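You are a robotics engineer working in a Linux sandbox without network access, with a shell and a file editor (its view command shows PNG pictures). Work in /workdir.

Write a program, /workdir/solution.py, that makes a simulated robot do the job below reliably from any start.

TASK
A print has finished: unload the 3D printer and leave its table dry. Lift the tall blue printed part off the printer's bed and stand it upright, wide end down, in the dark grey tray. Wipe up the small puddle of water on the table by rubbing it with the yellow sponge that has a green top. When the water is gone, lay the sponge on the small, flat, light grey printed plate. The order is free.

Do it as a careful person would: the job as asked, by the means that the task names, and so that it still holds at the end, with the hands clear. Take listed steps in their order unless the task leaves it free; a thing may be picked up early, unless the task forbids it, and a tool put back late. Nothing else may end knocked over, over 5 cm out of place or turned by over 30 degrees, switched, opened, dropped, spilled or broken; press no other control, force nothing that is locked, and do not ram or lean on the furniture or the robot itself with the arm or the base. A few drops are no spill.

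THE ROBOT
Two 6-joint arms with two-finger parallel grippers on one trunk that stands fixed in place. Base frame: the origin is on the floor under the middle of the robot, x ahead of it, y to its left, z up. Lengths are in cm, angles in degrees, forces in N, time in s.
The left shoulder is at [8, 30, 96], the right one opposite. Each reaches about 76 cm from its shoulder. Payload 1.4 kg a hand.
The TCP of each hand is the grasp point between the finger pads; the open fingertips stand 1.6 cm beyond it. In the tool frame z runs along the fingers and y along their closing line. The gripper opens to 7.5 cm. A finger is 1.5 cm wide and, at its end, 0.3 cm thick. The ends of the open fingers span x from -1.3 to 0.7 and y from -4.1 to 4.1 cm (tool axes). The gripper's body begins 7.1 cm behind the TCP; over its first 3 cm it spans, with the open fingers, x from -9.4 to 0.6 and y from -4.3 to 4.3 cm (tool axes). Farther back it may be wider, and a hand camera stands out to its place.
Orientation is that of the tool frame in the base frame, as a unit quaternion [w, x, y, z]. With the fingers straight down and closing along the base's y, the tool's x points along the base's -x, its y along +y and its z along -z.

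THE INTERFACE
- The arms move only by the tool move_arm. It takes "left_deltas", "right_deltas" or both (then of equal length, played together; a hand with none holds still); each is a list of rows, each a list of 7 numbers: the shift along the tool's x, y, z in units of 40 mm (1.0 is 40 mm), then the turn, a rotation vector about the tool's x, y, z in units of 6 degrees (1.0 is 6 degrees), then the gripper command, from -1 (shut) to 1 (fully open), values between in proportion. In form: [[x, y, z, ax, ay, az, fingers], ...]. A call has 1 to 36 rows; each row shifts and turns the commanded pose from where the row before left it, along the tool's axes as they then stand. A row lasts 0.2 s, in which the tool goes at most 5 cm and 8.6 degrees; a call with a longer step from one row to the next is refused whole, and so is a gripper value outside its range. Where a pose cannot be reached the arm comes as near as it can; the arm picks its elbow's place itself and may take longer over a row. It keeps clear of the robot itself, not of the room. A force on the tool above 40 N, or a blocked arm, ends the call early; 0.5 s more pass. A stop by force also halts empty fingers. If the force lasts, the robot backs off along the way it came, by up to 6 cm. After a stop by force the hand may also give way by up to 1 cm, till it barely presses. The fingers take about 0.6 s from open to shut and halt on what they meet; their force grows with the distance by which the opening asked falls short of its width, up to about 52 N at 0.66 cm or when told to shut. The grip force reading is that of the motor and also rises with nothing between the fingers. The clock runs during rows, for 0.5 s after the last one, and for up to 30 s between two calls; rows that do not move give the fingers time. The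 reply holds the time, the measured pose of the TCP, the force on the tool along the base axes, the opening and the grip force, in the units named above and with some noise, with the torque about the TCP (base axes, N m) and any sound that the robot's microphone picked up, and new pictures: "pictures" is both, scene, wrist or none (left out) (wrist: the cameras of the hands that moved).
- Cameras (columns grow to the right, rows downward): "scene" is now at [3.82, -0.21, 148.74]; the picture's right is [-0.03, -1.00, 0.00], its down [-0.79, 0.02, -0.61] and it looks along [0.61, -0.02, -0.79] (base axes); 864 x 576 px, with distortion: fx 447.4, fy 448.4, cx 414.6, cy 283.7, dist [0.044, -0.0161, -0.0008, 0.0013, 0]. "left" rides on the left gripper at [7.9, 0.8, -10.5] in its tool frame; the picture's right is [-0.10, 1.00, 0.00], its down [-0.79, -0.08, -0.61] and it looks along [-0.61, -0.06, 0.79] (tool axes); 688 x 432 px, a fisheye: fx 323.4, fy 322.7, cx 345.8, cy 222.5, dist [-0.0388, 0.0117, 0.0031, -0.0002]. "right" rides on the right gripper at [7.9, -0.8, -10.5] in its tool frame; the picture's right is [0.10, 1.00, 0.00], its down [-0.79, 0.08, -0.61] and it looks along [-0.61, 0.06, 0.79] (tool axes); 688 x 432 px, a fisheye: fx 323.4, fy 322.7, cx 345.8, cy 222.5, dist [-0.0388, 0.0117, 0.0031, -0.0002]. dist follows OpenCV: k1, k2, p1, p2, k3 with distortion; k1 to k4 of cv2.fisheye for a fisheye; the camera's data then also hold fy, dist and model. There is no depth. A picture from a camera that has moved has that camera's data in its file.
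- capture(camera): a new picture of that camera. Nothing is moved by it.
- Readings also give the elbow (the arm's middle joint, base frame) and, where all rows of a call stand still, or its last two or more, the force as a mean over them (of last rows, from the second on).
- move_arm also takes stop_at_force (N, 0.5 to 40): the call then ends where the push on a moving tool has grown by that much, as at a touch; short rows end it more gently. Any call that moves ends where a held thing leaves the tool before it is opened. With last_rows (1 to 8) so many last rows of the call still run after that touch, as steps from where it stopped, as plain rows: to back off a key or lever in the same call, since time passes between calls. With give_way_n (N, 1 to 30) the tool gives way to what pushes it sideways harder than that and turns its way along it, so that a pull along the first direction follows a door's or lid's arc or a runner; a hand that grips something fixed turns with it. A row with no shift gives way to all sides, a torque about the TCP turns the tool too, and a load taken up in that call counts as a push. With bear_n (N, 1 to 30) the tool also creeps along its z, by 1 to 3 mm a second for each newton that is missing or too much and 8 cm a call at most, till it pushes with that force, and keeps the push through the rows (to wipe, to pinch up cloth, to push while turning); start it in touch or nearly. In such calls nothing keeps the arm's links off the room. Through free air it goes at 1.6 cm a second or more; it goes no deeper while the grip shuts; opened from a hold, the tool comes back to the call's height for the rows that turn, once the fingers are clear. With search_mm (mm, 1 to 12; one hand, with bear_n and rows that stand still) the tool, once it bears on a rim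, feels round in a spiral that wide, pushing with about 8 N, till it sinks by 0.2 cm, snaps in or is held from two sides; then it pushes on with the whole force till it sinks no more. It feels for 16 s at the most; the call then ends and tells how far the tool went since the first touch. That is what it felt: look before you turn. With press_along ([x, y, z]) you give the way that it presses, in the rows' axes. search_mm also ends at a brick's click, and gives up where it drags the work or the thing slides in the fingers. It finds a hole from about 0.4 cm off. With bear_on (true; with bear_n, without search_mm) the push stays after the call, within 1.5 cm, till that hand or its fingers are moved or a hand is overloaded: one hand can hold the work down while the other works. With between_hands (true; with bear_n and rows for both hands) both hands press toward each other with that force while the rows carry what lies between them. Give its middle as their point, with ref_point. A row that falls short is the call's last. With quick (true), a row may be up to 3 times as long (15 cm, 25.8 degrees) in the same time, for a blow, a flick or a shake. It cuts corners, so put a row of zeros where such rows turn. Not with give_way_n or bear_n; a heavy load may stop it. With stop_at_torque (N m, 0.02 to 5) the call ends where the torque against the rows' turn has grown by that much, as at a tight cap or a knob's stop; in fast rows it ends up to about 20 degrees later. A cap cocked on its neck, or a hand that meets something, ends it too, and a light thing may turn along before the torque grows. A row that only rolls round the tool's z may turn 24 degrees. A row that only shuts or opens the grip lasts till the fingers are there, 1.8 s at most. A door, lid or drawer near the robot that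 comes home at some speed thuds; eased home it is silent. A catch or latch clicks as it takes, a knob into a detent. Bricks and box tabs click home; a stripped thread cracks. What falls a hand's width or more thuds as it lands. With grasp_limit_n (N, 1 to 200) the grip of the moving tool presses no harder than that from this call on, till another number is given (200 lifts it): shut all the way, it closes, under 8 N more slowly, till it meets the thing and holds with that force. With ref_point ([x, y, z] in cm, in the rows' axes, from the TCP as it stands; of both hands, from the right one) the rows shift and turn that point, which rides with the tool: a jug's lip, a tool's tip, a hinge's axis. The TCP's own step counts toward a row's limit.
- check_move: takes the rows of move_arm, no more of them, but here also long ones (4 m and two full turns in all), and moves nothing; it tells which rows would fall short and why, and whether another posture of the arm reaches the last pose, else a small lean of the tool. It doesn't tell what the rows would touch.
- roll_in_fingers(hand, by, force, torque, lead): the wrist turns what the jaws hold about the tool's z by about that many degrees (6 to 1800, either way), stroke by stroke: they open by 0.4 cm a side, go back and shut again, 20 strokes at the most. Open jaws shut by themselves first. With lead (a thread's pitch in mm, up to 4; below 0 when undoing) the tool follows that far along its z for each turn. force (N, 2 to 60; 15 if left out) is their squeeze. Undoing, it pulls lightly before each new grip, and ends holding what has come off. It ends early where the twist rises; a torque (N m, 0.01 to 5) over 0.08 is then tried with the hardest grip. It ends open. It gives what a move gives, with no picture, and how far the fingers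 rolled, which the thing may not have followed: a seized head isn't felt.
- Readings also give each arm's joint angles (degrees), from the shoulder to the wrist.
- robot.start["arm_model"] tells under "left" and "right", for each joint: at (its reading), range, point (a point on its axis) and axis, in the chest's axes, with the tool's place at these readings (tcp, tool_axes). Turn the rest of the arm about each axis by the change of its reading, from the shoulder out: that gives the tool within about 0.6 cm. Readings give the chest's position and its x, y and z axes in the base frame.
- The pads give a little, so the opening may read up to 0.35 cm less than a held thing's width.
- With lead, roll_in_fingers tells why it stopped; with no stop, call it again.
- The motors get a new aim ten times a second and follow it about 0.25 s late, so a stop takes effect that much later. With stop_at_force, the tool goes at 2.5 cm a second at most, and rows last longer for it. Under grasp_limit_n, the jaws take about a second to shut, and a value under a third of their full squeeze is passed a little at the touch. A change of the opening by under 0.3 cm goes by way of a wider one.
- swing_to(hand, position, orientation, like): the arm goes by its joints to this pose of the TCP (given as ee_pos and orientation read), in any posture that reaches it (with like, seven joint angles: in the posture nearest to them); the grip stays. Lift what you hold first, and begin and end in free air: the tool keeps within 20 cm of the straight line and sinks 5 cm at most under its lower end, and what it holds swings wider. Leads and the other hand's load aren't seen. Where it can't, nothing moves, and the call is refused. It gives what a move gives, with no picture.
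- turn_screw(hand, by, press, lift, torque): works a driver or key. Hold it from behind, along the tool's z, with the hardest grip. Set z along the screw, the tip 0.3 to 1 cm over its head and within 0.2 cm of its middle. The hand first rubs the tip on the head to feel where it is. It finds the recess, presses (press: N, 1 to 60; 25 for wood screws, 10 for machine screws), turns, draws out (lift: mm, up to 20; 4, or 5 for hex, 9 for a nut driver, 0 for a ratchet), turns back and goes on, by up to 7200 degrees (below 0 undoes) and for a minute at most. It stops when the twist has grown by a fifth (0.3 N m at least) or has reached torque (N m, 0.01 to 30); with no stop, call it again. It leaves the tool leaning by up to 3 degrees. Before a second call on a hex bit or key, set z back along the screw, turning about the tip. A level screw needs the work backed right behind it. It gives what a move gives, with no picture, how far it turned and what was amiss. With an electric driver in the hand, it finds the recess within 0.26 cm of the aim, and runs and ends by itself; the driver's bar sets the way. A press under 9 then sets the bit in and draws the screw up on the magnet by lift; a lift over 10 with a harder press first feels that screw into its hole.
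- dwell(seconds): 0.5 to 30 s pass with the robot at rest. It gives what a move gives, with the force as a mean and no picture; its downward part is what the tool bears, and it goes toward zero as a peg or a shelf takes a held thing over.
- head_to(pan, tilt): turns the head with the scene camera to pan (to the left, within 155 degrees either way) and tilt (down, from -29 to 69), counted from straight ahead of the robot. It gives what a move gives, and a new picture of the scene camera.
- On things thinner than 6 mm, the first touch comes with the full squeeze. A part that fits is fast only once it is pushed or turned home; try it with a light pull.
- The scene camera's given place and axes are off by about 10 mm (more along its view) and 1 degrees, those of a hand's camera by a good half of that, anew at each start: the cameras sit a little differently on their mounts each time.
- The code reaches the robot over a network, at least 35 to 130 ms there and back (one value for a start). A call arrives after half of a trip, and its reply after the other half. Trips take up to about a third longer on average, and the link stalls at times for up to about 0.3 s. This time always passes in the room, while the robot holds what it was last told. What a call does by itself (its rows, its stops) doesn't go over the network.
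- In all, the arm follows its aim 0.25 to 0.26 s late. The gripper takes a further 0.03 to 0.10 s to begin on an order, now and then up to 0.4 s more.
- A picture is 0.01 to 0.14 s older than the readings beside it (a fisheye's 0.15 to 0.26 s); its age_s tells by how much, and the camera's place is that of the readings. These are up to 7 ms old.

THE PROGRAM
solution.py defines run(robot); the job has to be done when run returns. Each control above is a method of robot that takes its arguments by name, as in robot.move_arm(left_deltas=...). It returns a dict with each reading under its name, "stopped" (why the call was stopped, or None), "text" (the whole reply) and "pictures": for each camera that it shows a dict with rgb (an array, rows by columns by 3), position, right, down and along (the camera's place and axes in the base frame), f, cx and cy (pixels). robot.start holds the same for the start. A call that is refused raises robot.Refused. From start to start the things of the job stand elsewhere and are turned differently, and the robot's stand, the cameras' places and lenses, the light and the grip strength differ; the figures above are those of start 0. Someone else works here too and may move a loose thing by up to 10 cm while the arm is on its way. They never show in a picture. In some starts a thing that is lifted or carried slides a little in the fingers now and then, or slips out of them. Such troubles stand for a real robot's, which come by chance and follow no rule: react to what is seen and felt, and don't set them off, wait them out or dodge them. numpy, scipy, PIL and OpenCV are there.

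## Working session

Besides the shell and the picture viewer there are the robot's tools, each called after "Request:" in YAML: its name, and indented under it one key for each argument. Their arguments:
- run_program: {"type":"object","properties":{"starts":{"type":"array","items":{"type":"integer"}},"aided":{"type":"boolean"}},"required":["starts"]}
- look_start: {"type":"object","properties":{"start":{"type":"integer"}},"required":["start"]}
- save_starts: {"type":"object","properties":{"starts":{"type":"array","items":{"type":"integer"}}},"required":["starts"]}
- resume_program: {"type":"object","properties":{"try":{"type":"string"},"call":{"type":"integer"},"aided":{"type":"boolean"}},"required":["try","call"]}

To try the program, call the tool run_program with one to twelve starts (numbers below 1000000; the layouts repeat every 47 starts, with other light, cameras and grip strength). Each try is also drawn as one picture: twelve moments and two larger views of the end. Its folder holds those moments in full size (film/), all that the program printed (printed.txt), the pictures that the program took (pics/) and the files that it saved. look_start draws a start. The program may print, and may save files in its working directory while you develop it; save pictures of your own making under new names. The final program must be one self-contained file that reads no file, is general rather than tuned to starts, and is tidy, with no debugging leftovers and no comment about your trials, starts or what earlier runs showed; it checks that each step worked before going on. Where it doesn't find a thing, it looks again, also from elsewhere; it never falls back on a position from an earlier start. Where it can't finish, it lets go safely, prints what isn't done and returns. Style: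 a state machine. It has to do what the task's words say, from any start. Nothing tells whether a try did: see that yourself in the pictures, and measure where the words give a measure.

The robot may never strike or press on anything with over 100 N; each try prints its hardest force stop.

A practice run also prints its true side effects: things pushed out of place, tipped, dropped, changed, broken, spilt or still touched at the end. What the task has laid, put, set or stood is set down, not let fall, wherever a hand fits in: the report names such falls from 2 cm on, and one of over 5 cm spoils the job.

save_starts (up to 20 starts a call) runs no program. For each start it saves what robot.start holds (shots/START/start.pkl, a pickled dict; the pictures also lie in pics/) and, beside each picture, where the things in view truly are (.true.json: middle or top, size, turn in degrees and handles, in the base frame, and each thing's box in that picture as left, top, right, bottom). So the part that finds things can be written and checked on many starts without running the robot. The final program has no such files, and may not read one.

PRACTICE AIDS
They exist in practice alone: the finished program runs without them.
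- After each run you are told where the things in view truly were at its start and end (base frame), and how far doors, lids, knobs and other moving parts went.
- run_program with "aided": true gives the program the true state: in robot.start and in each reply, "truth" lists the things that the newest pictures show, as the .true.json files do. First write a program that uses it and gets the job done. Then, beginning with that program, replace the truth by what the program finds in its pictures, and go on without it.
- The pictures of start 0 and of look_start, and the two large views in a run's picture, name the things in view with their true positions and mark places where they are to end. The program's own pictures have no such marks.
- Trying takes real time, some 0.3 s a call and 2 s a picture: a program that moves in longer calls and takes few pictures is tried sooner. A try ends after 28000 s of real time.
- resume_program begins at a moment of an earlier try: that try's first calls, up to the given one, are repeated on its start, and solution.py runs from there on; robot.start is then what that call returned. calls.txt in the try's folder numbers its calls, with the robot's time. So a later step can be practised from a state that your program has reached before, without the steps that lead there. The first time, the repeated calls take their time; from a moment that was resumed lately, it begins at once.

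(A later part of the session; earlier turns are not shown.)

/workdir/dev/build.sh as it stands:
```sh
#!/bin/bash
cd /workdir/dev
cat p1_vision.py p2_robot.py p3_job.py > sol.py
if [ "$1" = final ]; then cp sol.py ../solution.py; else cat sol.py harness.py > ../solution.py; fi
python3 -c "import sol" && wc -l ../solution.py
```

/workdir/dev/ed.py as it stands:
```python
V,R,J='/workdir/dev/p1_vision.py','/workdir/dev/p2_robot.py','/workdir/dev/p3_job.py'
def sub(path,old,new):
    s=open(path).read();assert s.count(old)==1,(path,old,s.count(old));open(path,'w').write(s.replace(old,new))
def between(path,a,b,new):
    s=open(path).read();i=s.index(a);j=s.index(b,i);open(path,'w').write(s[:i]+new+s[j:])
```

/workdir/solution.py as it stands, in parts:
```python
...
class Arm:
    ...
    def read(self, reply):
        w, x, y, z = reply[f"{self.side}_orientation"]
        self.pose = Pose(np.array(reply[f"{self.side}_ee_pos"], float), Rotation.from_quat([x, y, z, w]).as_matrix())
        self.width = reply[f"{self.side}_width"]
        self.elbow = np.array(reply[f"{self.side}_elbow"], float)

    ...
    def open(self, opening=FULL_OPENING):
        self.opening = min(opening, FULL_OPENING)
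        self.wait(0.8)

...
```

```bash
cd /workdir/runs && awk '/== GRASP_PART/{f=1} f{print} /== SET_PART/{if(f){exit}}' 037_start3/trace.txt | cut -c1-170; echo; echo ---- 40; awk '/^== SURVEY/{s=1} /^== APP|^== GRASP_SP/{if(s)print "--"; s=0} s&&/fit blue part hand: mid|fit tray head: mid/{print}' 037_start40/trace.txt | cut -c1-140 | awk '/tray/{if(!t)print; t=1; next} /--/{t=0} {print}'; grep -n -B12 "== REGRIP" 037_start40/trace.txt | cut -c1-170
```

```text
== GRASP_PART
  #27 t=53.7 l n=11 d=3.0 at=[ 81.    23.41 109.96] hd=-5 lean=99.7 w=7.49 F=[-9.4, 0.6, -1.8]  
  #28 t=55.5 l n=6 d=0.0 at=[ 81.    23.4  109.97] hd=-5 lean=99.7 w=7.49 F=[-8.8, 0.5, -0.4]  
  #29 t=56.3 l n=1 d=0.0 at=[ 81.    23.4  109.98] hd=-5 lean=99.7 w=7.49 F=[-9.2, 1.2, -0.7] PIC 
    fit blue part hand: mid [ 81.08  23.19 105.43] yaw -0 tilt [-2.8  1.6] agr 0.90/1.00 truth [81.0, 23.9, 105.8] -90.0 0
  #30 t=59.2 l n=8 d=0.0 at=[ 81.02  23.42 109.99] hd=-5 lean=100.0 w=3.1 F=[-8.0, 1.4, -0.3]  
    held at [11.26 -0.53 -2.01] lean 101.1
== LIFT_PART
  #31 t=61.5 l n=8 d=6.1 at=[ 80.47  23.5  112.37] hd=-5 lean=100.9 w=3.1 F=[0.6, -1.0, -3.5]  
  #32 t=63.4 l n=6 d=0.0 at=[ 80.47  23.5  112.39] hd=-5 lean=100.9 w=3.04 F=[0.5, 0.7, -3.3]  
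  #33 t=64.2 l n=1 d=0.0 at=[ 80.47  23.5  112.41] hd=-5 lean=100.9 w=3.04 F=[0.6, 0.1, -2.9] PIC 
    fit blue part hand: mid [ 80.64  23.36 107.2 ] yaw -0 tilt [-0.8 -1.5] agr 0.92/0.71 truth [80.6, 24.0, 105.9] -84.0 2
  #34 t=66.4 l n=7 d=5.2 at=[ 79.05  23.6  117.27] hd=-5 lean=104.8 w=3.04 F=[9.2, 0.0, 0.3]  
  #35 t=68.2 l n=6 d=0.0 at=[ 79.06  23.6  117.27] hd=-5 lean=104.8 w=3.04 F=[5.9, 0.1, -0.5]  
  #36 t=69.0 l n=1 d=0.0 at=[ 79.05  23.6  117.28] hd=-5 lean=104.8 w=3.04 F=[5.0, -0.5, -1.6] PIC 
    fit blue part hand: mid [ 79.55  23.42 111.18] yaw -0 tilt [-1.5 -6.4] agr 0.95/0.72 truth [79.6, 24.1, 110.8] -84.0 5
    held at [12.86 -0.24 -2.05] lean 98.3
== REGRIP_PART
  #37 t=74.0 l n=21 d=6.0 at=[ 80.14  23.53 113.61] hd=-5 lean=101.9 w=3.04 F=[-4.1, 0.7, -1.1]  
  #38 t=75.8 l n=6 d=0.0 at=[ 80.14  23.52 113.61] hd=-5 lean=101.9 w=3.04 F=[-7.3, -0.6, -1.8]  
  #39 t=78.1 l n=8 d=2.2 at=[ 80.48  23.52 112.19] hd=-5 lean=100.8 w=3.04 F=[-16.3, 0.7, -2.8]  
  #40 t=80.0 l n=6 d=0.0 at=[ 80.48  23.53 112.22] hd=-5 lean=100.9 w=3.04 F=[-10.2, 2.2, -1.6]  
  #41 t=81.2 l n=3 d=0.8 at=[ 80.51  23.45 112.18] hd=-5 lean=101.4 w=3.04 F=[1.9, -0.8, 1.8]  
  #42 t=83.0 l n=6 d=0.0 at=[ 80.51  23.45 112.17] hd=-5 lean=101.4 w=3.04 F=[2.0, 1.1, 1.4]  
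  #43 t=84.3 l n=3 d=0.8 at=[ 80.53  23.4  112.14] hd=-5 lean=101.5 w=3.04 F=[-5.1, -0.4, 0.1]  
  #44 t=86.1 l n=6 d=0.0 at=[ 80.53  23.43 112.15] hd=-5 lean=101.6 w=3.04 F=[1.5, 0.0, 1.9]  
  #45 t=87.0 l n=1 d=0.0 at=[ 80.53  23.43 112.15] hd=-5 lean=101.6 w=3.04 F=[1.5, -0.9, 0.9] PIC 
    release [80.7, 24.0, 105.9] 3 hand [ 80.53  23.43 112.15] hd -5
  #46 t=88.6 l n=4 d=0.0 at=[ 80.53  23.42 112.  ] hd=-5 lean=101.4 w=4.06 F=[0.3, -0.1, 0.9]  
  #47 t=90.4 l n=4 d=0.0 at=[ 80.55  23.44 111.62] hd=-5 lean=100.5 w=7.46 F=[-4.7, 0.9, -1.1]  
    held at [12.86 -0.24 -2.05] lean 98.3
== GRASP_PART
  #48 t=92.6 l n=7 d=1.9 at=[ 80.85  23.41 109.76] hd=-5 lean=99.0 w=7.46 F=[-4.4, 0.4, 1.2]  
  #49 t=94.4 l n=6 d=0.0 at=[ 80.85  23.42 109.78] hd=-5 lean=99.0 w=7.46 F=[-4.3, 0.6, 0.0]  
  #50 t=95.2 l n=1 d=0.0 at=[ 80.85  23.42 109.77] hd=-5 lean=99.0 w=7.46 F=[-4.9, 1.0, 0.2] PIC 
    fit blue part hand: mid [ 80.89  23.77 105.39] yaw -0 tilt [-3.   1.5] agr 0.90/1.00 truth [80.8, 24.2, 105.8] -84.0 0
  #51 t=98.1 l n=8 d=0.0 at=[ 80.86  23.46 109.74] hd=-5 lean=99.0 w=3.1 F=[-6.5, 0.4, 0.6]  
    held at [11.11 -0.02 -1.9 ] lean 100.2
== LIFT_PART
  #52 t=100.3 l n=8 d=6.1 at=[ 80.22  23.38 111.81] hd=-5 lean=99.8 w=3.1 F=[9.7, 0.1, -1.4]  
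  #53 t=102.2 l n=6 d=0.0 at=[ 80.22  23.37 111.81] hd=-5 lean=99.8 w=3.1 F=[5.3, -1.2, -2.4]  
  #54 t=103.0 l n=1 d=0.0 at=[ 80.22  23.37 111.83] hd=-5 lean=99.8 w=3.1 F=[4.2, -0.3, -2.0] PIC 
    fit blue part hand: mid [ 80.36  23.23 107.72] yaw -0 tilt [-0.6 -0.7] agr 0.96/0.71 truth [80.2, 23.7, 107.8] -84.0 3
  #55 t=105.2 l n=7 d=5.5 at=[ 78.83  23.6  117.05] hd=-5 lean=103.8 w=3.1 F=[1.2, 0.0, -2.7]  
  #56 t=107.0 l n=6 d=0.0 at=[ 78.83  23.6  117.08] hd=-5 lean=103.9 w=3.1 F=[2.9, 0.0, -1.5]  
  #57 t=107.8 l n=1 d=0.0 at=[ 78.82  23.6  117.09] hd=-5 lean=103.9 w=3.1 F=[2.2, 0.5, -2.0] PIC 
    fit blue part hand: mid [ 79.05  23.48 112.77] yaw -0 tilt [-1.4 -3.9] agr 0.96/0.71 truth [79.1, 23.8, 113.1] -84.0 5
  #58 t=110.6 l n=10 d=1.8 at=[ 77.26  23.68 118.45] hd=-5 lean=104.2 w=3.1 F=[9.9, -1.2, 2.9]  
  #59 t=112.4 l n=6 d=0.0 at=[ 77.26  23.68 118.44] hd=-5 lean=104.2 w=3.1 F=[9.3, -1.2, 0.8]  
  #60 t=116.0 l n=15 d=10.4 at=[ 66.71  24.66 119.63] hd=-5 lean=104.5 w=3.1 F=[5.6, -0.7, 0.2]  
    held at [11.05 -0.21 -2.  ] lean 99.9
== SET_PART

---- 40
    fit tray head: mid [58.89  2.71 91.4 ] yaw 86 tilt [0. 0.] agr 0.81/1.00 truth [60.1, 3.1, 91.4] 87.0 0
    fit blue part hand: mid [ 79.74  27.18 105.8 ] yaw -0 tilt [ 0. -0.] agr 0.75/1.00 truth [76.0, 28.9, 105.8] -90.0 0
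--
    fit tray head: mid [60.66  3.73 91.4 ] yaw -94 tilt [0. 0.] agr 0.82/0.79 truth [60.1, 3.1, 91.4] 87.0 0
    fit blue part hand: mid [70.24  0.38 96.9 ] yaw -0 tilt [-0.  0.] agr 0.58/1.00 truth [60.4, 3.9, 97.3] -121.0 0
--
    fit tray head: mid [60.56  3.81 91.4 ] yaw -94 tilt [-0.  0.] agr 0.81/0.77 truth [60.1, 3.1, 91.4] 87.0 0
    fit blue part hand: mid [64.77 -0.08 96.9 ] yaw -0 tilt [ 0. -0.] agr 0.76/1.00 truth [59.9, 3.6, 97.3] -133.0 0
--
    fit tray head: mid [60.39  3.86 91.4 ] yaw -94 tilt [-0.  0.] agr 0.81/0.78 truth [60.1, 3.1, 91.4] 87.0 0
    fit blue part hand: mid [68.6   0.17 96.9 ] yaw 0 tilt [-0.  0.] agr 0.60/1.00 truth [60.3, 3.6, 97.3] -144.0 0
--
    fit tray head: mid [60.78  3.76 91.4 ] yaw 86 tilt [-0.  0.] agr 0.81/0.77 truth [60.1, 3.1, 91.4] 87.0 0
    fit blue part hand: mid [64.45  0.33 96.9 ] yaw 0 tilt [ 0. -0.] agr 0.77/1.00 truth [60.1, 3.6, 97.3] -153.0 0
--
    fit tray head: mid [60.39  2.97 91.4 ] yaw 87 tilt [-0.  0.] agr 0.84/0.78 truth [60.1, 3.1, 91.4] 87.0 0
    fit blue part hand: mid [64.68  0.36 96.9 ] yaw -0 tilt [ 0. -0.] agr 0.76/1.00 truth [60.1, 3.6, 97.3] -153.0 0
--
    fit tray head: mid [60.39  3.07 91.4 ] yaw 87 tilt [-0.  0.] agr 0.84/0.77 truth [60.1, 3.1, 91.4] 87.0 0
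    fit blue part hand: mid [64.92  0.34 96.9 ] yaw 0 tilt [-0.  0.] agr 0.69/1.00 truth [59.8, 3.1, 97.3] -163.0 0
--
    fit tray head: mid [60.33  2.94 91.4 ] yaw 87 tilt [-0.  0.] agr 0.83/0.77 truth [60.1, 3.1, 91.4] 87.0 0
    fit blue part hand: mid [64.84  0.32 96.9 ] yaw 0 tilt [ 0. -0.] agr 0.69/1.00 truth [59.7, 3.1, 97.3] -168.0 0
172-    held at [10.95  0.08  2.01] lean 81.6
173-== GRASP_PART
174-  #82 t=151.5 l n=11 d=3.1 at=[ 60.32   3.7  102.68] hd=-26 lean=72.3 w=7.47 F=[-7.1, 4.3, -2.0]  
175-  #83 t=152.3 l n=1 d=0.0 at=[ 60.33   3.7  102.7 ] hd=-26 lean=72.4 w=7.47 F=[-4.3, 3.2, -1.4] PIC 
176-    fit blue part hand: mid [60.39  3.8  98.12] yaw -0 tilt [ 5.1 -0.3] agr 0.94/1.00 truth [60.4, 3.9, 97.3] -121.0 0
177-  #84 t=155.2 l n=8 d=0.0 at=[ 60.38   3.73 102.72] hd=-26 lean=72.5 w=3.09 F=[-5.3, 1.9, -0.7]  
178-    held at [10.98  0.67  3.25] lean 74.4
179-== LIFT_PART
180-  #85 t=157.4 l n=8 d=6.0 at=[ 59.7    4.05 106.58] hd=-26 lean=75.5 w=3.06 F=[3.1, -1.4, -1.8]  
181-  #86 t=158.2 l n=1 d=0.0 at=[ 59.69   4.03 106.58] hd=-26 lean=75.5 w=3.06 F=[3.9, -1.1, -2.0] PIC 
182-    fit blue part hand: mid [ 60.17   3.96 100.28] yaw 0 tilt [-0.5 -4.9] agr 0.97/0.73 truth [60.0, 3.9, 99.0] -124.0 3
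183-    held at [12.5   0.34  4.28] lean 70.9
184:== REGRIP_PART
```

```bash
cd /workdir/dev && python3 - <<'EOF'
from ed import *
between(V,'# The workplace','class StepFailed','''# The workplace
TABLE_Z = 90.0
TABLE_TINT = np.array([1.0, 0.94, 0.87])
BED_Z = TABLE_Z + 8.9
WORK_AREA = (24.0, 88.0, -68.0, 58.0)           # x from, x to, y from, y to
FREE_TABLE_END = 79.0                           # x beyond which machines stand
CELL = 0.25                                     # grid of the views from above
TRAY_FLOOR = 0.4
STEM_RADIUS = 1.55
PART_MIDDLE = 5.3                               # height of the middle of the part's outline

# The robot; points are in tool axes
UPPER_ARM, FOREARM, WRIST_LINK = 26.4, 25.2, 7.4
LEAST_SPARE = 0.7                               # reach to spare, below which stretching gains nothing
NEARLY_STRAIGHT = 2.0                           # and below which the arm sways
WRIST = np.array([-4.4, 0.0, -16.6])
FINGERTIP = np.array([0.7, 3.9, 1.6])           # of the open hand
HAND_CAMERA = np.array([[7.9, 0.0, -11.0], [8.1, 0.0, -12.5]])
HAND_CAMERA_RADIUS = 1.9                        # of the balls round those points that cover the camera
FULL_OPENING = 7.5
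ROW_TIME, ROW_SHIFT, ROW_TURN, ROWS_PER_CALL = 0.2, 4.0, 6.0, 36

# Where to look from: the head's pan and tilt, then x, y and heading of the raised left hand
HEAD_ANGLES = ((0, 47), (-22, 52), (22, 42), (0, 62))
LOOKOUTS = ((32, 0, -45), (26, 20, -20), (40, 30, 0))

# The job; speeds are in cm/s, forces in N and areas in cm2
FAST, STEADY, SLOW, GENTLE = 16.0, 9.0, 4.0, 1.5
HOVER, SINK_STEP = 6.0, 0.6                     # a load is set down from this height, in such steps
TRAVEL_Z, LOOKOUT_Z = TABLE_Z + 13.0, TABLE_Z + 24.0
PART_GRIP_HEIGHT, PART_FETCH_HEIGHT = 11.2, 7.8
PART_LOOSE_HEIGHT = 12.8                        # gripped higher than this, the part is held by too little of it
PART_GRIP_LEAN = (72, 104)
GRIP_DEPTH = (-0.7, 1.15)                       # how far beyond the TCP the stem's axis may lie
PART_LIFT, DRAW_OUT = 4.0, 14.0                 # the part's way out of the printer
CREEP = 0.8                                     # how far the soft arm gives way outward as its load touches down
SPONGE_GRIP_HEIGHT = 2.2
SPONGE_HOLD_WIDTH = 2.8                         # a narrower grip has the sponge only by its edge or on its side
PART_GRIP_FORCE, PINCH_FORCE, SPONGE_GRIP_FORCE = 200, 15, 12
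PUDDLE_AREA, DROP_AREA = 9.0, 2.0               # least wet areas, before and after wiping
WET_CONTRAST, SPECK_CONTRAST = 0.035, 0.025     # how much darker than the table these are, and smaller specks
WIPE_RADIUS = 8.0                               # how far from the puddle's middle drops are looked for
WIPE_OVERLAP = 2.8                              # how far the sponge's outline has to pass the water's edge
WIPE_MARGIN = (-1.0, 1.3)                       # least and most that this outline keeps from things
FARTHEST_MOVE = 14.0                            # how far a loose thing may lie from where it was last seen
ATTEMPTS, SETBACKS = 6, 20                      # tries at one step, and failed steps in all


''')
EOF
./build.sh final; awk 'length>120{print FILENAME": "FNR": "length}' ../solution.py; python3 -m pyflakes ../solution.py 2>&1 | head; python3 - <<'EOF'
import ast,re,collections
src=open('/workdir/solution.py').read();t=ast.parse(src)
names=[n.name for n in ast.walk(t) if isinstance(n,(ast.FunctionDef,ast.ClassDef))]
for n in t.body:
    if isinstance(n,ast.Assign):
        names+=[x.id for tg in n.targets for x in ast.walk(tg) if isinstance(x,ast.Name)]
names+=[a.asname or a.name for n in t.body if isinstance(n,(ast.Import,ast.ImportFrom)) for a in n.names]
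names+=[n.attr for n in ast.walk(t) if isinstance(n,ast.Attribute) and isinstance(n.ctx,ast.Store)]
print('once only:',sorted({n for n in names if len(re.findall(r'\b'+n+r'\b',src))<2}))
for f in ast.walk(t):
    if isinstance(f,ast.FunctionDef):
        st={n.id for n in ast.walk(f) if isinstance(n,ast.Name) and isinstance(n.ctx,ast.Store)}|{a.arg for a in f.args.args}
        ld={n.id for n in ast.walk(f) if isinstance(n,ast.Name) and isinstance(n.ctx,ast.Load)}
        u=st-ld-{'_','self'}
        if u: print('unused in',f.name,u)
EOF
grep -n -i "truth\|open(\|pickle\|start [0-9]\|trial\|debug" ../solution.py | grep -v "arm.open\|self.open\|def open"
```

```text
1476 ../solution.py
python3.13: No module named pyflakes
once only: ['__matmul__', 'approach_part', 'check_water', 'fetch_part', 'grasp_part', 'grasp_sponge', 'lay_sponge', 'lift_part', 'prepare', 'put_down', 'recover', 'regrip_part', 'set_part', 'survey', 'tip_sponge']
```

```bash
cd /workdir && cp solution.py dev/final_v2.py && md5sum solution.py && tail -5 solution.py
```

```text
8ac16135190e8fb0de4e4a59af61c00b  solution.py
        return State.SURVEY


def run(robot):
    Job(robot).run()
```

Request:
run_program:
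  starts: [830253,703206,281213,385049,132204,81278,337830,483055,399979,382409,371162,830377]

```text
start 830253: the program ran to its end; ended at 168 s after 105 calls; force stops 0; side effects: none; picture: runs/038_start830253/film.png
truly, at the start (base frame, cm): blue printed part middle [76.0, 33.9, 105.8], turned -90.0 degrees; finished parts tray middle [58.2, 25.3, 91.4], turned -91.0 degrees; sponge middle [34.1, -25.4, 91.6]; grey printed plate middle [36.9, 5.3, 90.7], turned -92.0 degrees; hex key middle [60.0, 44.0, 90.2], turned -78.0 degrees; bed cleaner spray trigger middle [60.5, -56.7, 108.0], turned to -0.0 degrees (shut 0.0, open 20.0); bed cleaner spray middle [62.0, -54.0, 101.2], turned 60.0 degrees; pliers middle [42.2, 69.9, 90.8], turned -90.0 degrees; heat key middle [70.4, 9.3, 103.0], slid to -0.0 (shut 0.0, open 0.3); print key middle [70.4, 9.3, 106.1], slid to -0.0 (shut 0.0, open 0.3); bed key middle [70.4, 9.3, 99.9], slid to -0.0 (shut 0.0, open 0.3)
truly, at the end (base frame, cm): blue printed part middle [58.2, 25.3, 97.3], turned -109.0 degrees; finished parts tray middle [58.2, 25.3, 91.4], turned -91.0 degrees; sponge middle [38.4, 3.8, 93.0]; grey printed plate middle [37.0, 5.4, 90.7], turned -92.0 degrees; pliers middle [42.2, 69.9, 90.8], turned -90.0 degrees; bed cleaner spray trigger middle [60.5, -56.7, 108.0], turned to -0.0 degrees (shut 0.0, open 20.0); hex key middle [60.0, 44.0, 90.2], turned -78.0 degrees; bed cleaner spray middle [62.0, -54.0, 101.2], turned 60.0 degrees; printed gear middle [60.0, 70.0, 90.8], turned -90.0 degrees; printed test cube middle [63.5, 61.0, 91.0], turned 21.0 degrees
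truly, parts that move: bed cleaner spray trigger turns from 0 (shut) to 20 (open) degrees: -0 at the start, -0 to -0 on the way, -0 at the end; heat key slides from 0 (shut) to 3 (open) mm: -0 at the start, -0 to -0 on the way, -0 at the end; print key slides from 0 (shut) to 3 (open) mm: -0 at the start, -0 to -0 on the way, -0 at the end; bed key slides from 0 (shut) to 3 (open) mm: -0 at the start, -0 to -0 on the way, -0 at the end; printer power switch turns from -14 (shut) to 14 (open) degrees: 14 at the start, 14 to 14 on the way, 14 at the end; print bed slides from 0 (shut) to 170 (open) mm: 170 at the start, 170 to 170 on the way, 170 at the end; stop key slides from 0 (shut) to 3 (open) mm: -0 at the start, -0 to -0 on the way, -0 at the end; feed key slides from 0 (shut) to 3 (open) mm: -0 at the start, -0 to -0 on the way, -0 at the end
The job is done.

start 703206: the program ran to its end; ended at 277 s after 178 calls; force stops 33, the hardest at 40 N; side effects: none; picture: runs/038_start703206/film.png
truly, at the start (base frame, cm): blue printed part middle [81.0, 23.9, 105.8], turned -90.0 degrees; finished parts tray middle [63.3, 7.2, 91.4], turned -2.0 degrees; sponge middle [47.7, -33.2, 91.6]; grey printed plate middle [42.9, -16.4, 90.7], turned 68.0 degrees; hex key middle [65.0, 34.0, 90.2], turned -78.0 degrees; pliers middle [47.2, 59.9, 90.8], turned -90.0 degrees; scrap tub middle [68.0, -37.0, 93.5], turned -90.0 degrees; printed test cube middle [68.5, 51.0, 91.0], turned 21.0 degrees
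truly, at the end (base frame, cm): blue printed part middle [60.3, 7.4, 97.3], turned -107.0 degrees; finished parts tray middle [63.3, 7.2, 91.4], turned -2.0 degrees; sponge middle [55.9, -14.3, 91.6]; grey printed plate middle [42.9, -16.4, 90.7], turned 68.0 degrees; feed key middle [75.4, -4.3, 103.0], slid to -0.0 (shut 0.0, open 0.3); stop key middle [75.4, -4.3, 106.1], slid to -0.0 (shut 0.0, open 0.3); home key middle [75.4, -4.3, 99.9], slid to -0.0 (shut 0.0, open 0.3); heat key middle [75.4, -0.7, 103.0], slid to -0.0 (shut 0.0, open 0.3); print key middle [75.4, -0.7, 106.1], slid to -0.0 (shut 0.0, open 0.3); bed key middle [75.4, -0.7, 99.9], slid to -0.0 (shut 0.0, open 0.3); printer power switch middle [75.2, -0.7, 96.7], turned to 14.0 degrees (shut -14.0, open 14.0); pliers middle [47.2, 59.9, 90.8], turned -90.0 degrees; bench scale tare button middle [79.9, -25.5, 91.9], slid to -0.0 (shut 0.0, open 0.2); scrap tub middle [68.0, -37.0, 93.5], turned -90.0 degrees; filament printer middle [90.5, 20.2, 118.1], turned -90.0 degrees; bench scale middle [88.5, -20.0, 90.9], turned -90.0 degrees
truly, parts that move: print bed slides from 0 (shut) to 170 (open) mm: 170 at the start, 170 to 170 on the way, 170 at the end; head cable chain slides from 0 (shut) to 55 (open) mm: 0 at the start, 0 to 0 on the way, 0 at the end; print key slides from 0 (shut) to 3 (open) mm: -0 at the start, -0 to -0 on the way, -0 at the end; heat key slides from 0 (shut) to 3 (open) mm: -0 at the start, -0 to -0 on the way, -0 at the end; bed key slides from 0 (shut) to 3 (open) mm: -0 at the start, -0 to -0 on the way, -0 at the end; printer gantry slides from 0 (shut) to 168 (open) mm: 0 at the start, 0 to 0.1 on the way, 0.1 at the end; printer power switch turns from -14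 (shut) to 14 (open) degrees: 14 at the start, 14 to 14 on the way, 14 at the end; bed cable chain slides from 0 (shut) to 85 (open) mm: 85 at the start, 85 to 85 on the way, 85 at the end
s now the measured one
PUT_DOWN failed: the right arm stopped: stopped in row 3 (right hand): the force on the tool passed its limit at 40 N (the readings are from after the stop); the commanded pose is now the measured one
PUT_DOWN failed: the right arm stopped: stopped in row 2 (right hand): the force on the tool passed its limit at 40 N (the readings are from after the stop); the commanded pose is now the measured one
PUT_DOWN failed: the right arm stopped: stopped in row 2 (right hand): the force on the tool passed its limit at 40 N (the readings are from after the stop); the commanded pose is now the measured one
PUT_DOWN failed: the right arm stopped: stopped in row 2 (right hand): the force on the tool passed its limit at 40 N (the readings are from after the stop); the commanded pose is now the measured one
PUT_DOWN failed: the right arm stopped: stopped in row 2 (right hand): the force on the tool passed its limit at 40 N (the readings are from after the stop); the commanded pose is now the measured one
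RECOVER failed: the right arm stopped: stopped in row 4 (right hand): the force on the tool passed its limit at 40 N (the readings are from after the stop); the commanded pose is now the measured one
RECOVER failed: the right arm stopped: stopped in row 4 (right hand): the force on the tool passed its limit at 40 N (the readings are from after the stop); the commanded pose is now the measured one
RECOVER failed: the right arm stopped: stopped in row 3 (right hand): the force on the tool passed its limit at 40 N (the readings are from after the stop); the commanded pose is now the measured one
RECOVER failed: the right arm stopped: stopped in row 4 (right hand): the force on the tool passed its limit at 40 N (the readings are from after the stop); the commanded pose is now the measured one
RECOVER failed: the right arm stopped: stopped in row 4 (right hand): the force on the tool passed its limit at 40 N (the readings are from after the stop); the commanded pose is now the measured one
RECOVER failed: the right arm stopped: stopped in row 4 (right hand): the force on the tool passed its limit at 40 N (the readings are from after the stop); the commanded pose is now the measured one
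RECOVER failed: the right arm stopped: stopped in row 3 (right hand): the force on the tool passed its limit at 40 N (the readings are from after the stop); the commanded pose is now the measured one
Not done: the table is still wet; the sponge does not lie on the plate.

start 281213: the program ran to its end; ended at 189 s after 116 calls; force stops 0; side effects: none; picture: runs/038_start281213/film.png
truly, at the start (base frame, cm): blue printed part middle [81.0, 28.9, 105.8], turned -90.0 degrees; finished parts tray middle [67.5, 12.5, 91.4], turned 89.0 degrees; sponge middle [49.7, -28.5, 91.6]; grey printed plate middle [49.9, 3.2, 90.7], turned 57.0 degrees; hex key middle [65.0, 39.0, 90.2], turned -78.0 degrees; scrap tub middle [68.0, -32.0, 93.5], turned -90.0 degrees; pliers middle [47.2, 64.9, 90.8], turned -90.0 degrees
truly, at the end (base frame, cm): blue printed part middle [67.5, 12.6, 97.3], turned -106.0 degrees; finished parts tray middle [67.5, 12.5, 91.4], turned 89.0 degrees; sponge middle [50.0, 2.8, 93.0]; grey printed plate middle [50.0, 3.3, 90.7], turned 57.0 degrees; pliers middle [47.2, 64.9, 90.8], turned -90.0 degrees; bed cleaner spray trigger middle [65.5, -61.7, 108.0], turned to -0.0 degrees (shut 0.0, open 20.0)
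truly, parts that move: bed cleaner spray trigger turns from 0 (shut) to 20 (open) degrees: -0 at the start, -0 to -0 on the way, -0 at the end; print bed slides from 0 (shut) to 170 (open) mm: 170 at the start, 170 to 170 on the way, 170 at the end; head cable chain slides from 0 (shut) to 55 (open) mm: 0 at the start, 0 to 0 on the way, 0 at the end; print key slides from 0 (shut) to 3 (open) mm: -0 at the start, -0 to -0 on the way, -0 at the end; heat key slides from 0 (shut) to 3 (open) mm: -0 at the start, -0 to -0 on the way, -0 at the end; bed key slides from 0 (shut) to 3 (open) mm: -0 at the start, -0 to -0 on the way, -0 at the end; printer power switch turns from -14 (shut) to 14 (open) degrees: 14 at the start, 14 to 14 on the way, 14 at the end; printer gantry slides from 0 (shut) to 168 (open) mm: 0 at the start, 0 to 0.1 on the way, 0.1 at the end
The job is done.

start 385049: the program ran to its end; ended at 171 s after 102 calls; force stops 0; side effects: none; picture: runs/038_start385049/film.png
truly, at the start (base frame, cm): blue printed part middle [76.0, 33.9, 105.8], turned -90.0 degrees; finished parts tray middle [57.0, 11.9, 91.4], turned -87.0 degrees; sponge middle [40.0, -31.8, 91.6]; grey printed plate middle [36.7, 5.4, 90.7], turned -178.0 degrees; hex key middle [60.0, 44.0, 90.2], turned -78.0 degrees; bed cleaner spray trigger middle [60.5, -56.7, 108.0], turned to -0.0 degrees (shut 0.0, open 20.0); bed cleaner spray middle [62.0, -54.0, 101.2], turned 60.0 degrees; pliers middle [42.2, 69.9, 90.8], turned -90.0 degrees; scrap tub middle [63.0, -27.0, 93.5], turned -90.0 degrees; heat key middle [70.4, 9.3, 103.0], slid to -0.0 (shut 0.0, open 0.3); print key middle [70.4, 9.3, 106.1], slid to -0.0 (shut 0.0, open 0.3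)
truly, at the end (base frame, cm): blue printed part middle [56.9, 12.1, 97.3], turned -123.0 degrees; finished parts tray middle [57.0, 11.9, 91.4], turned -87.0 degrees; sponge middle [36.4, 5.6, 93.0]; grey printed plate middle [36.7, 5.4, 90.7], turned -178.0 degrees; pliers middle [42.2, 69.9, 90.8], turned -90.0 degrees; bed cleaner spray trigger middle [60.5, -56.7, 108.0], turned to -0.0 degrees (shut 0.0, open 20.0); bed cleaner spray middle [62.0, -54.0, 101.2], turned 60.0 degrees; hex key middle [60.0, 44.0, 90.2], turned -78.0 degrees; printed gear middle [60.0, 70.0, 90.8], turned -90.0 degrees; printed test cube middle [63.5, 61.0, 91.0], turned 21.0 degrees
truly, parts that move: bed cleaner spray trigger turns from 0 (shut) to 20 (open) degrees: -0 at the start, -0 to -0 on the way, -0 at the end; heat key slides from 0 (shut) to 3 (open) mm: -0 at the start, -0 to -0 on the way, -0 at the end; print key slides from 0 (shut) to 3 (open) mm: -0 at the start, -0 to -0 on the way, -0 at the end; bed key slides from 0 (shut) to 3 (open) mm: -0 at the start, -0 to -0 on the way, -0 at the end; printer power switch turns from -14 (shut) to 14 (open) degrees: 14 at the start, 14 to 14 on the way, 14 at the end; print bed slides from 0 (shut) to 170 (open) mm: 170 at the start, 170 to 170 on the way, 170 at the end; head cable chain slides from 0 (shut) to 55 (open) mm: 0 at the start, 0 to 0 on the way, 0 at the end; printer gantry slides from 0 (shut) to 168 (open) mm: 0 at the start, 0 to 0.1 on the way, 0.1 at the end
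The job is done.

start 132204: the program ran to its end; ended at 177 s after 106 calls; force stops 0; side effects: none; picture: runs/038_start132204/film.png
truly, at the start (base frame, cm): blue printed part middle [76.0, 28.9, 105.8], turned -90.0 degrees; finished parts tray middle [60.1, 3.1, 91.4], turned 87.0 degrees; sponge middle [46.7, -32.5, 91.6]; grey printed plate middle [44.4, 0.0, 90.7], turned -37.0 degrees; hex key middle [60.0, 39.0, 90.2], turned -78.0 degrees; pliers middle [42.2, 64.9, 90.8], turned -90.0 degrees; bed cleaner spray trigger middle [60.5, -61.7, 108.0], turned to -0.0 degrees (shut 0.0, open 20.0); bed cleaner spray middle [62.0, -59.0, 101.2], turned 60.0 degrees; scrap tub middle [63.0, -32.0, 93.5], turned -90.0 degrees; printed test cube middle [63.5, 56.0, 91.0], turned 21.0 degrees
truly, at the end (base frame, cm): blue printed part middle [60.6, 3.4, 97.3], turned -126.0 degrees; finished parts tray middle [60.1, 3.1, 91.4], turned 87.0 degrees; sponge middle [44.1, 0.3, 93.0]; grey printed plate middle [44.4, 0.0, 90.7], turned -38.0 degrees; pliers middle [42.2, 64.9, 90.8], turned -90.0 degrees; bed cleaner spray trigger middle [60.5, -61.7, 108.0], turned to -0.0 degrees (shut 0.0, open 20.0); bed cleaner spray middle [62.0, -59.0, 101.2], turned 60.0 degrees; printed gear middle [60.0, 65.0, 90.8], turned -90.0 degrees; hex key middle [60.0, 39.0, 90.2], turned -78.0 degrees; printed test cube middle [63.5, 56.0, 91.0], turned 21.0 degrees
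truly, parts that move: bed cleaner spray trigger turns from 0 (shut) to 20 (open) degrees: -0 at the start, -0 to -0 on the way, -0 at the end; print bed slides from 0 (shut) to 170 (open) mm: 170 at the start, 170 to 170 on the way, 170 at the end; print key slides from 0 (shut) to 3 (open) mm: -0 at the start, -0 to -0 on the way, -0 at the end; heat key slides from 0 (shut) to 3 (open) mm: -0 at the start, -0 to -0 on the way, -0 at the end; bed key slides from 0 (shut) to 3 (open) mm: -0 at the start, -0 to -0 on the way, -0 at the end; printer power switch turns from -14 (shut) to 14 (open) degrees: 14 at the start, 14 to 14 on the way, 14 at the end; head cable chain slides from 0 (shut) to 55 (open) mm: 0 at the start, 0 to 0 on the way, 0 at the end; stop key slides from 0 (shut) to 3 (open) mm: -0 at the start, -0 to -0 on the way, -0 at the end
The job is done.

start 81278: the program ran to its end; ended at 163 s after 107 calls; force stops 0; side effects: none; picture: runs/038_start81278/film.png
truly, at the start (base frame, cm): blue printed part middle [76.0, 23.9, 105.8], turned -90.0 degrees; finished parts tray middle [60.1, 10.6, 91.4], turned -72.0 degrees; sponge middle [41.0, -27.4, 91.6]; grey printed plate middle [37.6, -8.1, 90.7], turned 79.0 degrees; hex key middle [60.0, 34.0, 90.2], turned -78.0 degrees; pliers middle [42.2, 59.9, 90.8], turned -90.0 degrees; printed test cube middle [63.5, 51.0, 91.0], turned 21.0 degrees; scrap tub middle [63.0, -37.0, 93.5], turned -90.0 degrees; bed cleaner spray trigger middle [60.5, -66.7, 108.0], turned to -0.0 degrees (shut 0.0, open 20.0); bed cleaner spray middle [62.0, -64.0, 101.2], turned 60.0 degrees; printed gear middle [60.0, 60.0, 90.8], turned -90.0 degrees
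truly, at the end (base frame, cm): blue printed part middle [60.4, 10.6, 97.3], turned -103.0 degrees; finished parts tray middle [60.1, 10.6, 91.4], turned -73.0 degrees; sponge middle [38.2, -8.4, 93.0]; grey printed plate middle [37.6, -8.1, 90.7], turned 80.0 degrees; pliers middle [42.2, 59.9, 90.8], turned -90.0 degrees; printed gear middle [60.0, 60.0, 90.8], turned -90.0 degrees; bed cleaner spray trigger middle [60.5, -66.7, 108.0], turned to -0.0 degrees (shut 0.0, open 20.0); bed cleaner spray middle [62.0, -64.0, 101.2], turned 60.0 degrees; printed test cube middle [63.5, 51.0, 91.0], turned 21.0 degrees; failed print middle [59.1, 77.2, 91.3], turned -16.0 degrees
truly, parts that move: bed cleaner spray trigger turns from 0 (shut) to 20 (open) degrees: -0 at the start, -0 to -0 on the way, -0 at the end; print bed slides from 0 (shut) to 170 (open) mm: 170 at the start, 170 to 170 on the way, 170 at the end; head cable chain slides from 0 (shut) to 55 (open) mm: 0 at the start, 0 to 0 on the way, 0 at the end; printer gantry slides from 0 (shut) to 168 (open) mm: 0 at the start, 0 to 0.1 on the way, 0.1 at the end; bed cable chain slides from 0 (shut) to 85 (open) mm: 85 at the start, 85 to 85 on the way, 85 at the end; print key slides from 0 (shut) to 3 (open) mm: -0 at the start, -0 to -0 on the way, -0 at the end; heat key slides from 0 (shut) to 3 (open) mm: -0 at the start, -0 to -0 on the way, -0 at the end; bed key slides from 0 (shut) to 3 (open) mm: -0 at the start, -0 to -0 on the way, -0 at the end
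The job is done.

start 337830: the program ran to its end; ended at 193 s after 130 calls; force stops 0; side effects: none; picture: runs/038_start337830/film.png
truly, at the start (base frame, cm): blue printed part middle [81.0, 28.9, 105.8], turned -90.0 degrees; finished parts tray middle [61.4, 14.6, 91.4], turned 71.0 degrees; sponge middle [41.4, -19.2, 91.6]; grey printed plate middle [39.8, 10.2, 90.7], turned -165.0 degrees; scrap tub middle [68.0, -32.0, 93.5], turned -90.0 degrees; hex key middle [65.0, 39.0, 90.2], turned -78.0 degrees; pliers middle [47.2, 64.9, 90.8], turned -90.0 degrees
truly, at the end (base frame, cm): blue printed part middle [62.1, 14.4, 97.3], turned -109.0 degrees; finished parts tray middle [61.4, 14.6, 91.4], turned 71.0 degrees; sponge middle [39.9, 10.3, 93.0]; grey printed plate middle [39.8, 10.3, 90.7], turned -165.0 degrees; pliers middle [47.2, 64.9, 90.8], turned -90.0 degrees
truly, parts that move: bed cleaner spray trigger turns from 0 (shut) to 20 (open) degrees: -0 at the start, -0 to -0 on the way, -0 at the end; print bed slides from 0 (shut) to 170 (open) mm: 170 at the start, 170 to 170 on the way, 170 at the end; print key slides from 0 (shut) to 3 (open) mm: -0 at the start, -0 to -0 on the way, -0 at the end; head cable chain slides from 0 (shut) to 55 (open) mm: 0 at the start, 0 to 0 on the way, 0 at the end; heat key slides from 0 (shut) to 3 (open) mm: -0 at the start, -0 to -0 on the way, -0 at the end; bed key slides from 0 (shut) to 3 (open) mm: -0 at the start, -0 to -0 on the way, -0 at the end; printer power switch turns from -14 (shut) to 14 (open) degrees: 14 at the start, 14 to 14 on the way, 14 at the end; printer gantry slides from 0 (shut) to 168 (open) mm: 0 at the start, 0 to 0.1 on the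 way, 0.1 at the end
The job is done.

start 483055: the program ran to its end; ended at 178 s after 105 calls; force stops 0; side effects: none; picture: runs/038_start483055/film.png
truly, at the start (base frame, cm): blue printed part middle [76.0, 33.9, 105.8], turned -90.0 degrees; finished parts tray middle [56.2, 17.1, 91.4], turned 52.0 degrees; sponge middle [49.8, -36.4, 91.6]; grey printed plate middle [35.5, 13.4, 90.7], turned 172.0 degrees; hex key middle [60.0, 44.0, 90.2], turned -78.0 degrees; bed cleaner spray trigger middle [60.5, -56.7, 108.0], turned to -0.0 degrees (shut 0.0, open 20.0); bed cleaner spray middle [62.0, -54.0, 101.2], turned 60.0 degrees; pliers middle [42.2, 69.9, 90.8], turned -90.0 degrees; scrap tub middle [63.0, -27.0, 93.5], turned -90.0 degrees; heat key middle [70.4, 9.3, 103.0], slid to -0.0 (shut 0.0, open 0.3)
truly, at the end (base frame, cm): blue printed part middle [56.3, 17.4, 97.3], turned -115.0 degrees; finished parts tray middle [56.2, 17.1, 91.4], turned 52.0 degrees; sponge middle [35.3, 13.2, 93.0]; grey printed plate middle [35.5, 13.4, 90.7], turned 172.0 degrees; pliers middle [42.2, 69.9, 90.8], turned -90.0 degrees; bed cleaner spray trigger middle [60.5, -56.7, 108.0], turned to -0.0 degrees (shut 0.0, open 20.0); bed cleaner spray middle [62.0, -54.0, 101.2], turned 60.0 degrees; hex key middle [60.0, 44.0, 90.2], turned -78.0 degrees; printed gear middle [60.0, 70.0, 90.8], turned -90.0 degrees
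truly, parts that move: bed cleaner spray trigger turns from 0 (shut) to 20 (open) degrees: -0 at the start, -0 to -0 on the way, -0 at the end; heat key slides from 0 (shut) to 3 (open) mm: -0 at the start, -0 to -0 on the way, -0 at the end; print key slides from 0 (shut) to 3 (open) mm: -0 at the start, -0 to -0 on the way, -0 at the end; bed key slides from 0 (shut) to 3 (open) mm: -0 at the start, -0 to -0 on the way, -0 at the end; printer power switch turns from -14 (shut) to 14 (open) degrees: 14 at the start, 14 to 14 on the way, 14 at the end; print bed slides from 0 (shut) to 170 (open) mm: 170 at the start, 170 to 170 on the way, 170 at the end; head cable chain slides from 0 (shut) to 55 (open) mm: 0 at the start, 0 to 0 on the way, 0 at the end; stop key slides from 0 (shut) to 3 (open) mm: -0 at the start, -0 to -0 on the way, -0 at the end
The job is done.

start 399979: the program ran to its end; ended at 238 s after 153 calls; force stops 0; side effects: none; picture: runs/038_start399979/film.png
truly, at the start (base frame, cm): blue printed part middle [81.0, 23.9, 105.8], turned -90.0 degrees; finished parts tray middle [66.3, -2.9, 91.4], turned 88.0 degrees; sponge middle [57.0, -31.5, 91.6]; grey printed plate middle [41.9, -5.2, 90.7], turned 26.0 degrees; hex key middle [65.0, 34.0, 90.2], turned -78.0 degrees; pliers middle [47.2, 59.9, 90.8], turned -90.0 degrees; scrap tub middle [68.0, -37.0, 93.5], turned -90.0 degrees; printed test cube middle [68.5, 51.0, 91.0], turned 21.0 degrees
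truly, at the end (base frame, cm): blue printed part middle [66.0, -2.6, 97.3], turned -102.0 degrees; finished parts tray middle [66.3, -2.9, 91.4], turned 88.0 degrees; sponge middle [41.6, -4.9, 93.0]; grey printed plate middle [42.1, -5.1, 90.7], turned 26.0 degrees; pliers middle [47.2, 59.9, 90.8], turned -90.0 degrees
truly, parts that move: print bed slides from 0 (shut) to 170 (open) mm: 170 at the start, 170 to 170 on the way, 170 at the end; head cable chain slides from 0 (shut) to 55 (open) mm: 0 at the start, 0 to 0 on the way, 0 at the end; printer gantry slides from 0 (shut) to 168 (open) mm: 0 at the start, 0 to 0.1 on the way, 0.1 at the end; print key slides from 0 (shut) to 3 (open) mm: -0 at the start, -0 to -0 on the way, -0 at the end; heat key slides from 0 (shut) to 3 (open) mm: -0 at the start, -0 to -0 on the way, -0 at the end; bed cable chain slides from 0 (shut) to 85 (open) mm: 85 at the start, 85 to 85 on the way, 85 at the end; bed key slides from 0 (shut) to 3 (open) mm: -0 at the start, -0 to -0 on the way, -0 at the end; printer power switch turns from -14 (shut) to 14 (open) degrees: 14 at the start, 14 to 14 on the way, 14 at the end
The job is done.

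start 382409: the program ran to its end; ended at 183 s after 111 calls; force stops 0; side effects: none; picture: runs/038_start382409/film.png
truly, at the start (base frame, cm): blue printed part middle [81.0, 28.9, 105.8], turned -90.0 degrees; finished parts tray middle [64.4, 4.8, 91.4], turned 99.0 degrees; sponge middle [46.2, -35.6, 91.6]; grey printed plate middle [39.2, 5.0, 90.7], turned 8.0 degrees; hex key middle [65.0, 39.0, 90.2], turned -78.0 degrees; scrap tub middle [68.0, -32.0, 93.5], turned -90.0 degrees; pliers middle [47.2, 64.9, 90.8], turned -90.0 degrees
truly, at the end (base frame, cm): blue printed part middle [64.1, 4.8, 97.3], turned -92.0 degrees; finished parts tray middle [64.4, 4.8, 91.4], turned 99.0 degrees; sponge middle [39.5, 5.7, 93.0]; grey printed plate middle [39.4, 5.1, 90.7], turned 8.0 degrees; pliers middle [47.2, 64.9, 90.8], turned -90.0 degrees
truly, parts that move: bed cleaner spray trigger turns from 0 (shut) to 20 (open) degrees: -0 at the start, -0 to -0 on the way, -0 at the end; print bed slides from 0 (shut) to 170 (open) mm: 170 at the start, 170 to 170 on the way, 170 at the end; head cable chain slides from 0 (shut) to 55 (open) mm: 0 at the start, 0 to 0 on the way, 0 at the end; print key slides from 0 (shut) to 3 (open) mm: -0 at the start, -0 to -0 on the way, -0 at the end; heat key slides from 0 (shut) to 3 (open) mm: -0 at the start, -0 to -0 on the way, -0 at the end; printer gantry slides from 0 (shut) to 168 (open) mm: 0 at the start, 0 to 0.1 on the way, 0.1 at the end; bed key slides from 0 (shut) to 3 (open) mm: -0 at the start, -0 to -0 on the way, -0 at the end; printer power switch turns from -14 (shut) to 14 (open) degrees: 14 at the start, 14 to 14 on the way, 14 at the end
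The job is done.

start 371162: the program ran to its end; ended at 176 s after 106 calls; force stops 0; side effects: none; picture: runs/038_start371162/film.png
truly, at the start (base frame, cm): blue printed part middle [81.0, 23.9, 105.8], turned -90.0 degrees; finished parts tray middle [65.2, 1.6, 91.4], turned 103.0 degrees; sponge middle [56.8, -45.2, 91.6]; grey printed plate middle [51.0, -5.2, 90.7], turned -86.0 degrees; hex key middle [65.0, 34.0, 90.2], turned -78.0 degrees; pliers middle [47.2, 59.9, 90.8], turned -90.0 degrees; scrap tub middle [68.0, -37.0, 93.5], turned -90.0 degrees; printed test cube middle [68.5, 51.0, 91.0], turned 21.0 degrees
truly, at the end (base frame, cm): blue printed part middle [65.3, 5.9, 97.3], turned -143.0 degrees; finished parts tray middle [65.2, 1.6, 91.4], turned 103.0 degrees; sponge middle [51.3, -5.0, 93.0]; grey printed plate middle [51.0, -5.2, 90.7], turned -86.0 degrees; pliers middle [47.2, 59.9, 90.8], turned -90.0 degrees
truly, parts that move: print bed slides from 0 (shut) to 170 (open) mm: 170 at the start, 170 to 170 on the way, 170 at the end; head cable chain slides from 0 (shut) to 55 (open) mm: 0 at the start, 0 to 0 on the way, 0 at the end; printer gantry slides from 0 (shut) to 168 (open) mm: 0 at the start, 0 to 0.1 on the way, 0.1 at the end; print key slides from 0 (shut) to 3 (open) mm: -0 at the start, -0 to -0 on the way, -0 at the end; heat key slides from 0 (shut) to 3 (open) mm: -0 at the start, -0 to -0 on the way, -0 at the end; bed key slides from 0 (shut) to 3 (open) mm: -0 at the start, -0 to -0 on the way, -0 at the end; bed cable chain slides from 0 (shut) to 85 (open) mm: 85 at the start, 85 to 85 on the way, 85 at the end; printer power switch turns from -14 (shut) to 14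 (open) degrees: 14 at the start, 14 to 14 on the way, 14 at the end
The job is done.

start 830377: the program ran to its end; ended at 171 s after 108 calls; force stops 0; side effects: none; picture: runs/038_start830377/film.png
truly, at the start (base frame, cm): blue printed part middle [76.0, 33.9, 105.8], turned -90.0 degrees; finished parts tray middle [56.5, 19.5, 91.4], turned 17.0 degrees; sponge middle [51.5, -34.3, 91.6]; grey printed plate middle [45.4, 3.7, 90.7], turned 0.0 degrees; hex key middle [60.0, 44.0, 90.2], turned -78.0 degrees; bed cleaner spray trigger middle [60.5, -56.7, 108.0], turned to -0.0 degrees (shut 0.0, open 20.0); bed cleaner spray middle [62.0, -54.0, 101.2], turned 60.0 degrees; pliers middle [42.2, 69.9, 90.8], turned -90.0 degrees; heat key middle [70.4, 9.3, 103.0], slid to -0.0 (shut 0.0, open 0.3); print key middle [70.4, 9.3, 106.1], slid to -0.0 (shut 0.0, open 0.3)
truly, at the end (base frame, cm): blue printed part middle [56.8, 20.0, 97.3], turned -141.0 degrees; finished parts tray middle [56.5, 19.5, 91.4], turned 17.0 degrees; sponge middle [44.9, 4.4, 93.0]; grey printed plate middle [45.4, 3.7, 90.7], turned 0.0 degrees; pliers middle [42.2, 69.9, 90.8], turned -90.0 degrees; bed cleaner spray trigger middle [60.5, -56.7, 108.0], turned to -0.0 degrees (shut 0.0, open 20.0); hex key middle [60.0, 44.0, 90.2], turned -78.0 degrees; bed cleaner spray middle [62.0, -54.0, 101.2], turned 60.0 degrees; printed gear middle [60.0, 70.0, 90.8], turned -90.0 degrees; printed test cube middle [63.5, 61.0, 91.0], turned 21.0 degrees
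truly, parts that move: bed cleaner spray trigger turns from 0 (shut) to 20 (open) degrees: -0 at the start, -0 to -0 on the way, -0 at the end; heat key slides from 0 (shut) to 3 (open) mm: -0 at the start, -0 to -0 on the way, -0 at the end; print key slides from 0 (shut) to 3 (open) mm: -0 at the start, -0 to -0 on the way, -0 at the end; bed key slides from 0 (shut) to 3 (open) mm: -0 at the start, -0 to -0 on the way, -0 at the end; printer power switch turns from -14 (shut) to 14 (open) degrees: 14 at the start, 14 to 14 on the way, 14 at the end; print bed slides from 0 (shut) to 170 (open) mm: 170 at the start, 170 to 170 on the way, 170 at the end; head cable chain slides from 0 (shut) to 55 (open) mm: 0 at the start, 0 to 0 on the way, 0 at the end; stop key slides from 0 (shut) to 3 (open) mm: -0 at the start, -0 to -0 on the way, -0 at the end
The job is done.
```

```bash
cd /workdir/runs/038_start703206 && ls . film pics | head -90; cut -c1-170 printed.txt | head -12; sed -n 1,200p calls.txt | cut -c1-160 | sed -n 78,110p; cd ..; for d in 038_*; do echo $d $(grep -c failed $d/printed.txt); done
```

```text
.:
calls.txt
film
film.png
pics
printed.txt
solution.py

film:
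00_0s.png
01_17s.png
02_37s.png
03_54s.png
04_72s.png
05_86s.png
06_113s.png
07_130s.png
08_164s.png
09_195s.png
10_242s.png
11_277s.png

pics:
000_left.json
000_left.png
000_right.json
000_right.png
000_scene.json
000_scene.png
003_left.json
003_left.png
006_left.json
006_left.png
009_right.json
009_right.png
012_right.json
012_right.png
016_scene.json
016_scene.png
020_left.json
020_left.png
022_left.json
022_left.png
025_left.json
025_left.png
029_left.json
029_left.png
034_left.json
034_left.png
038_left.json
038_left.png
043_left.json
043_left.png
044_scene.json
044_scene.png
047_left.json
047_left.png
049_scene.json
049_scene.png
068_scene.json
068_scene.png
071_right.json
071_right.png
074_right.json
074_right.png
085_right.json
085_right.png
089_right.json
089_right.png
090_scene.json
090_scene.png
WIPE failed: the right arm stopped: stopped in row 2 (right hand): the force on the tool passed its limit at 40 N (the readings are from after the stop); the commanded po
RECOVER failed: the left arm stopped: stopped in row 2 (right hand): the force on the tool passed its limit at 40 N (the readings are from after the stop); the commanded 
CHECK_WATER failed: the right arm stopped: stopped in row 2 (right hand): the force on the tool passed its limit at 40 N (the readings are from after the stop); the comma
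CHECK_WATER failed: the right arm stopped: stopped in row 2 (right hand): the force on the tool passed its limit at 40 N (the readings are from after the stop); the comma
CHECK_WATER failed: the right arm stopped: stopped in row 2 (right hand): the force on the tool passed its limit at 40 N (the readings are from after the stop); the comma
CHECK_WATER failed: the right arm stopped: stopped in row 2 (right hand): the force on the tool passed its limit at 40 N (the readings are from after the stop); the comma
CHECK_WATER failed: the right arm stopped: stopped in row 2 (right hand): the force on the tool passed its limit at 40 N (the readings are from after the stop); the comma
CHECK_WATER failed: the right arm stopped: stopped in row 2 (right hand): the force on the tool passed its limit at 40 N (the readings are from after the stop); the comma
CHECK_WATER failed: the right arm stopped: stopped in row 2 (right hand): the force on the tool passed its limit at 40 N (the readings are from after the stop); the comma
CHECK_WATER failed: the right arm stopped: stopped in row 2 (right hand): the force on the tool passed its limit at 40 N (the readings are from after the stop); the comma
CHECK_WATER failed: the right arm stopped: stopped in row 2 (right hand): the force on the tool passed its limit at 40 N (the readings are from after the stop); the comma
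CHECK_WATER failed: the right arm stopped: stopped in row 2 (right hand): the force on the tool passed its limit at 40 N (the readings are from after the stop); the comma
78 123.7 s move_arm
79 125.4 s move_arm
80 126.4 s move_arm
81 128.2 s move_arm
82 130.0 s move_arm
83 130.9 s move_arm
84 132.7 s move_arm
85 134.5 s move_arm
86 135.5 s move_arm
87 137.3 s move_arm
88 139.1 s move_arm
89 139.9 s move_arm
90 141.7 s move_arm
91 143.5 s move_arm
92 144.4 s move_arm
93 146.2 s move_arm
94 147.9 s move_arm
95 148.9 s move_arm
96 150.7 s move_arm
97 152.4 s move_arm
98 153.4 s move_arm
99 155.2 s move_arm
100 156.9 s move_arm
101 157.9 s move_arm
102 159.7 s move_arm
103 161.4 s move_arm
104 162.4 s move_arm
105 164.2 s move_arm
106 166.0 s move_arm
107 166.9 s move_arm
108 168.7 s move_arm
109 170.4 s move_arm
110 171.7 s move_arm
038_start132204 0
038_start281213 0
038_start337830 0
038_start371162 0
038_start382409 0
038_start385049 0
038_start399979 0
038_start483055 0
038_start703206 33
038_start81278 0
038_start830253 0
038_start830377 0
```

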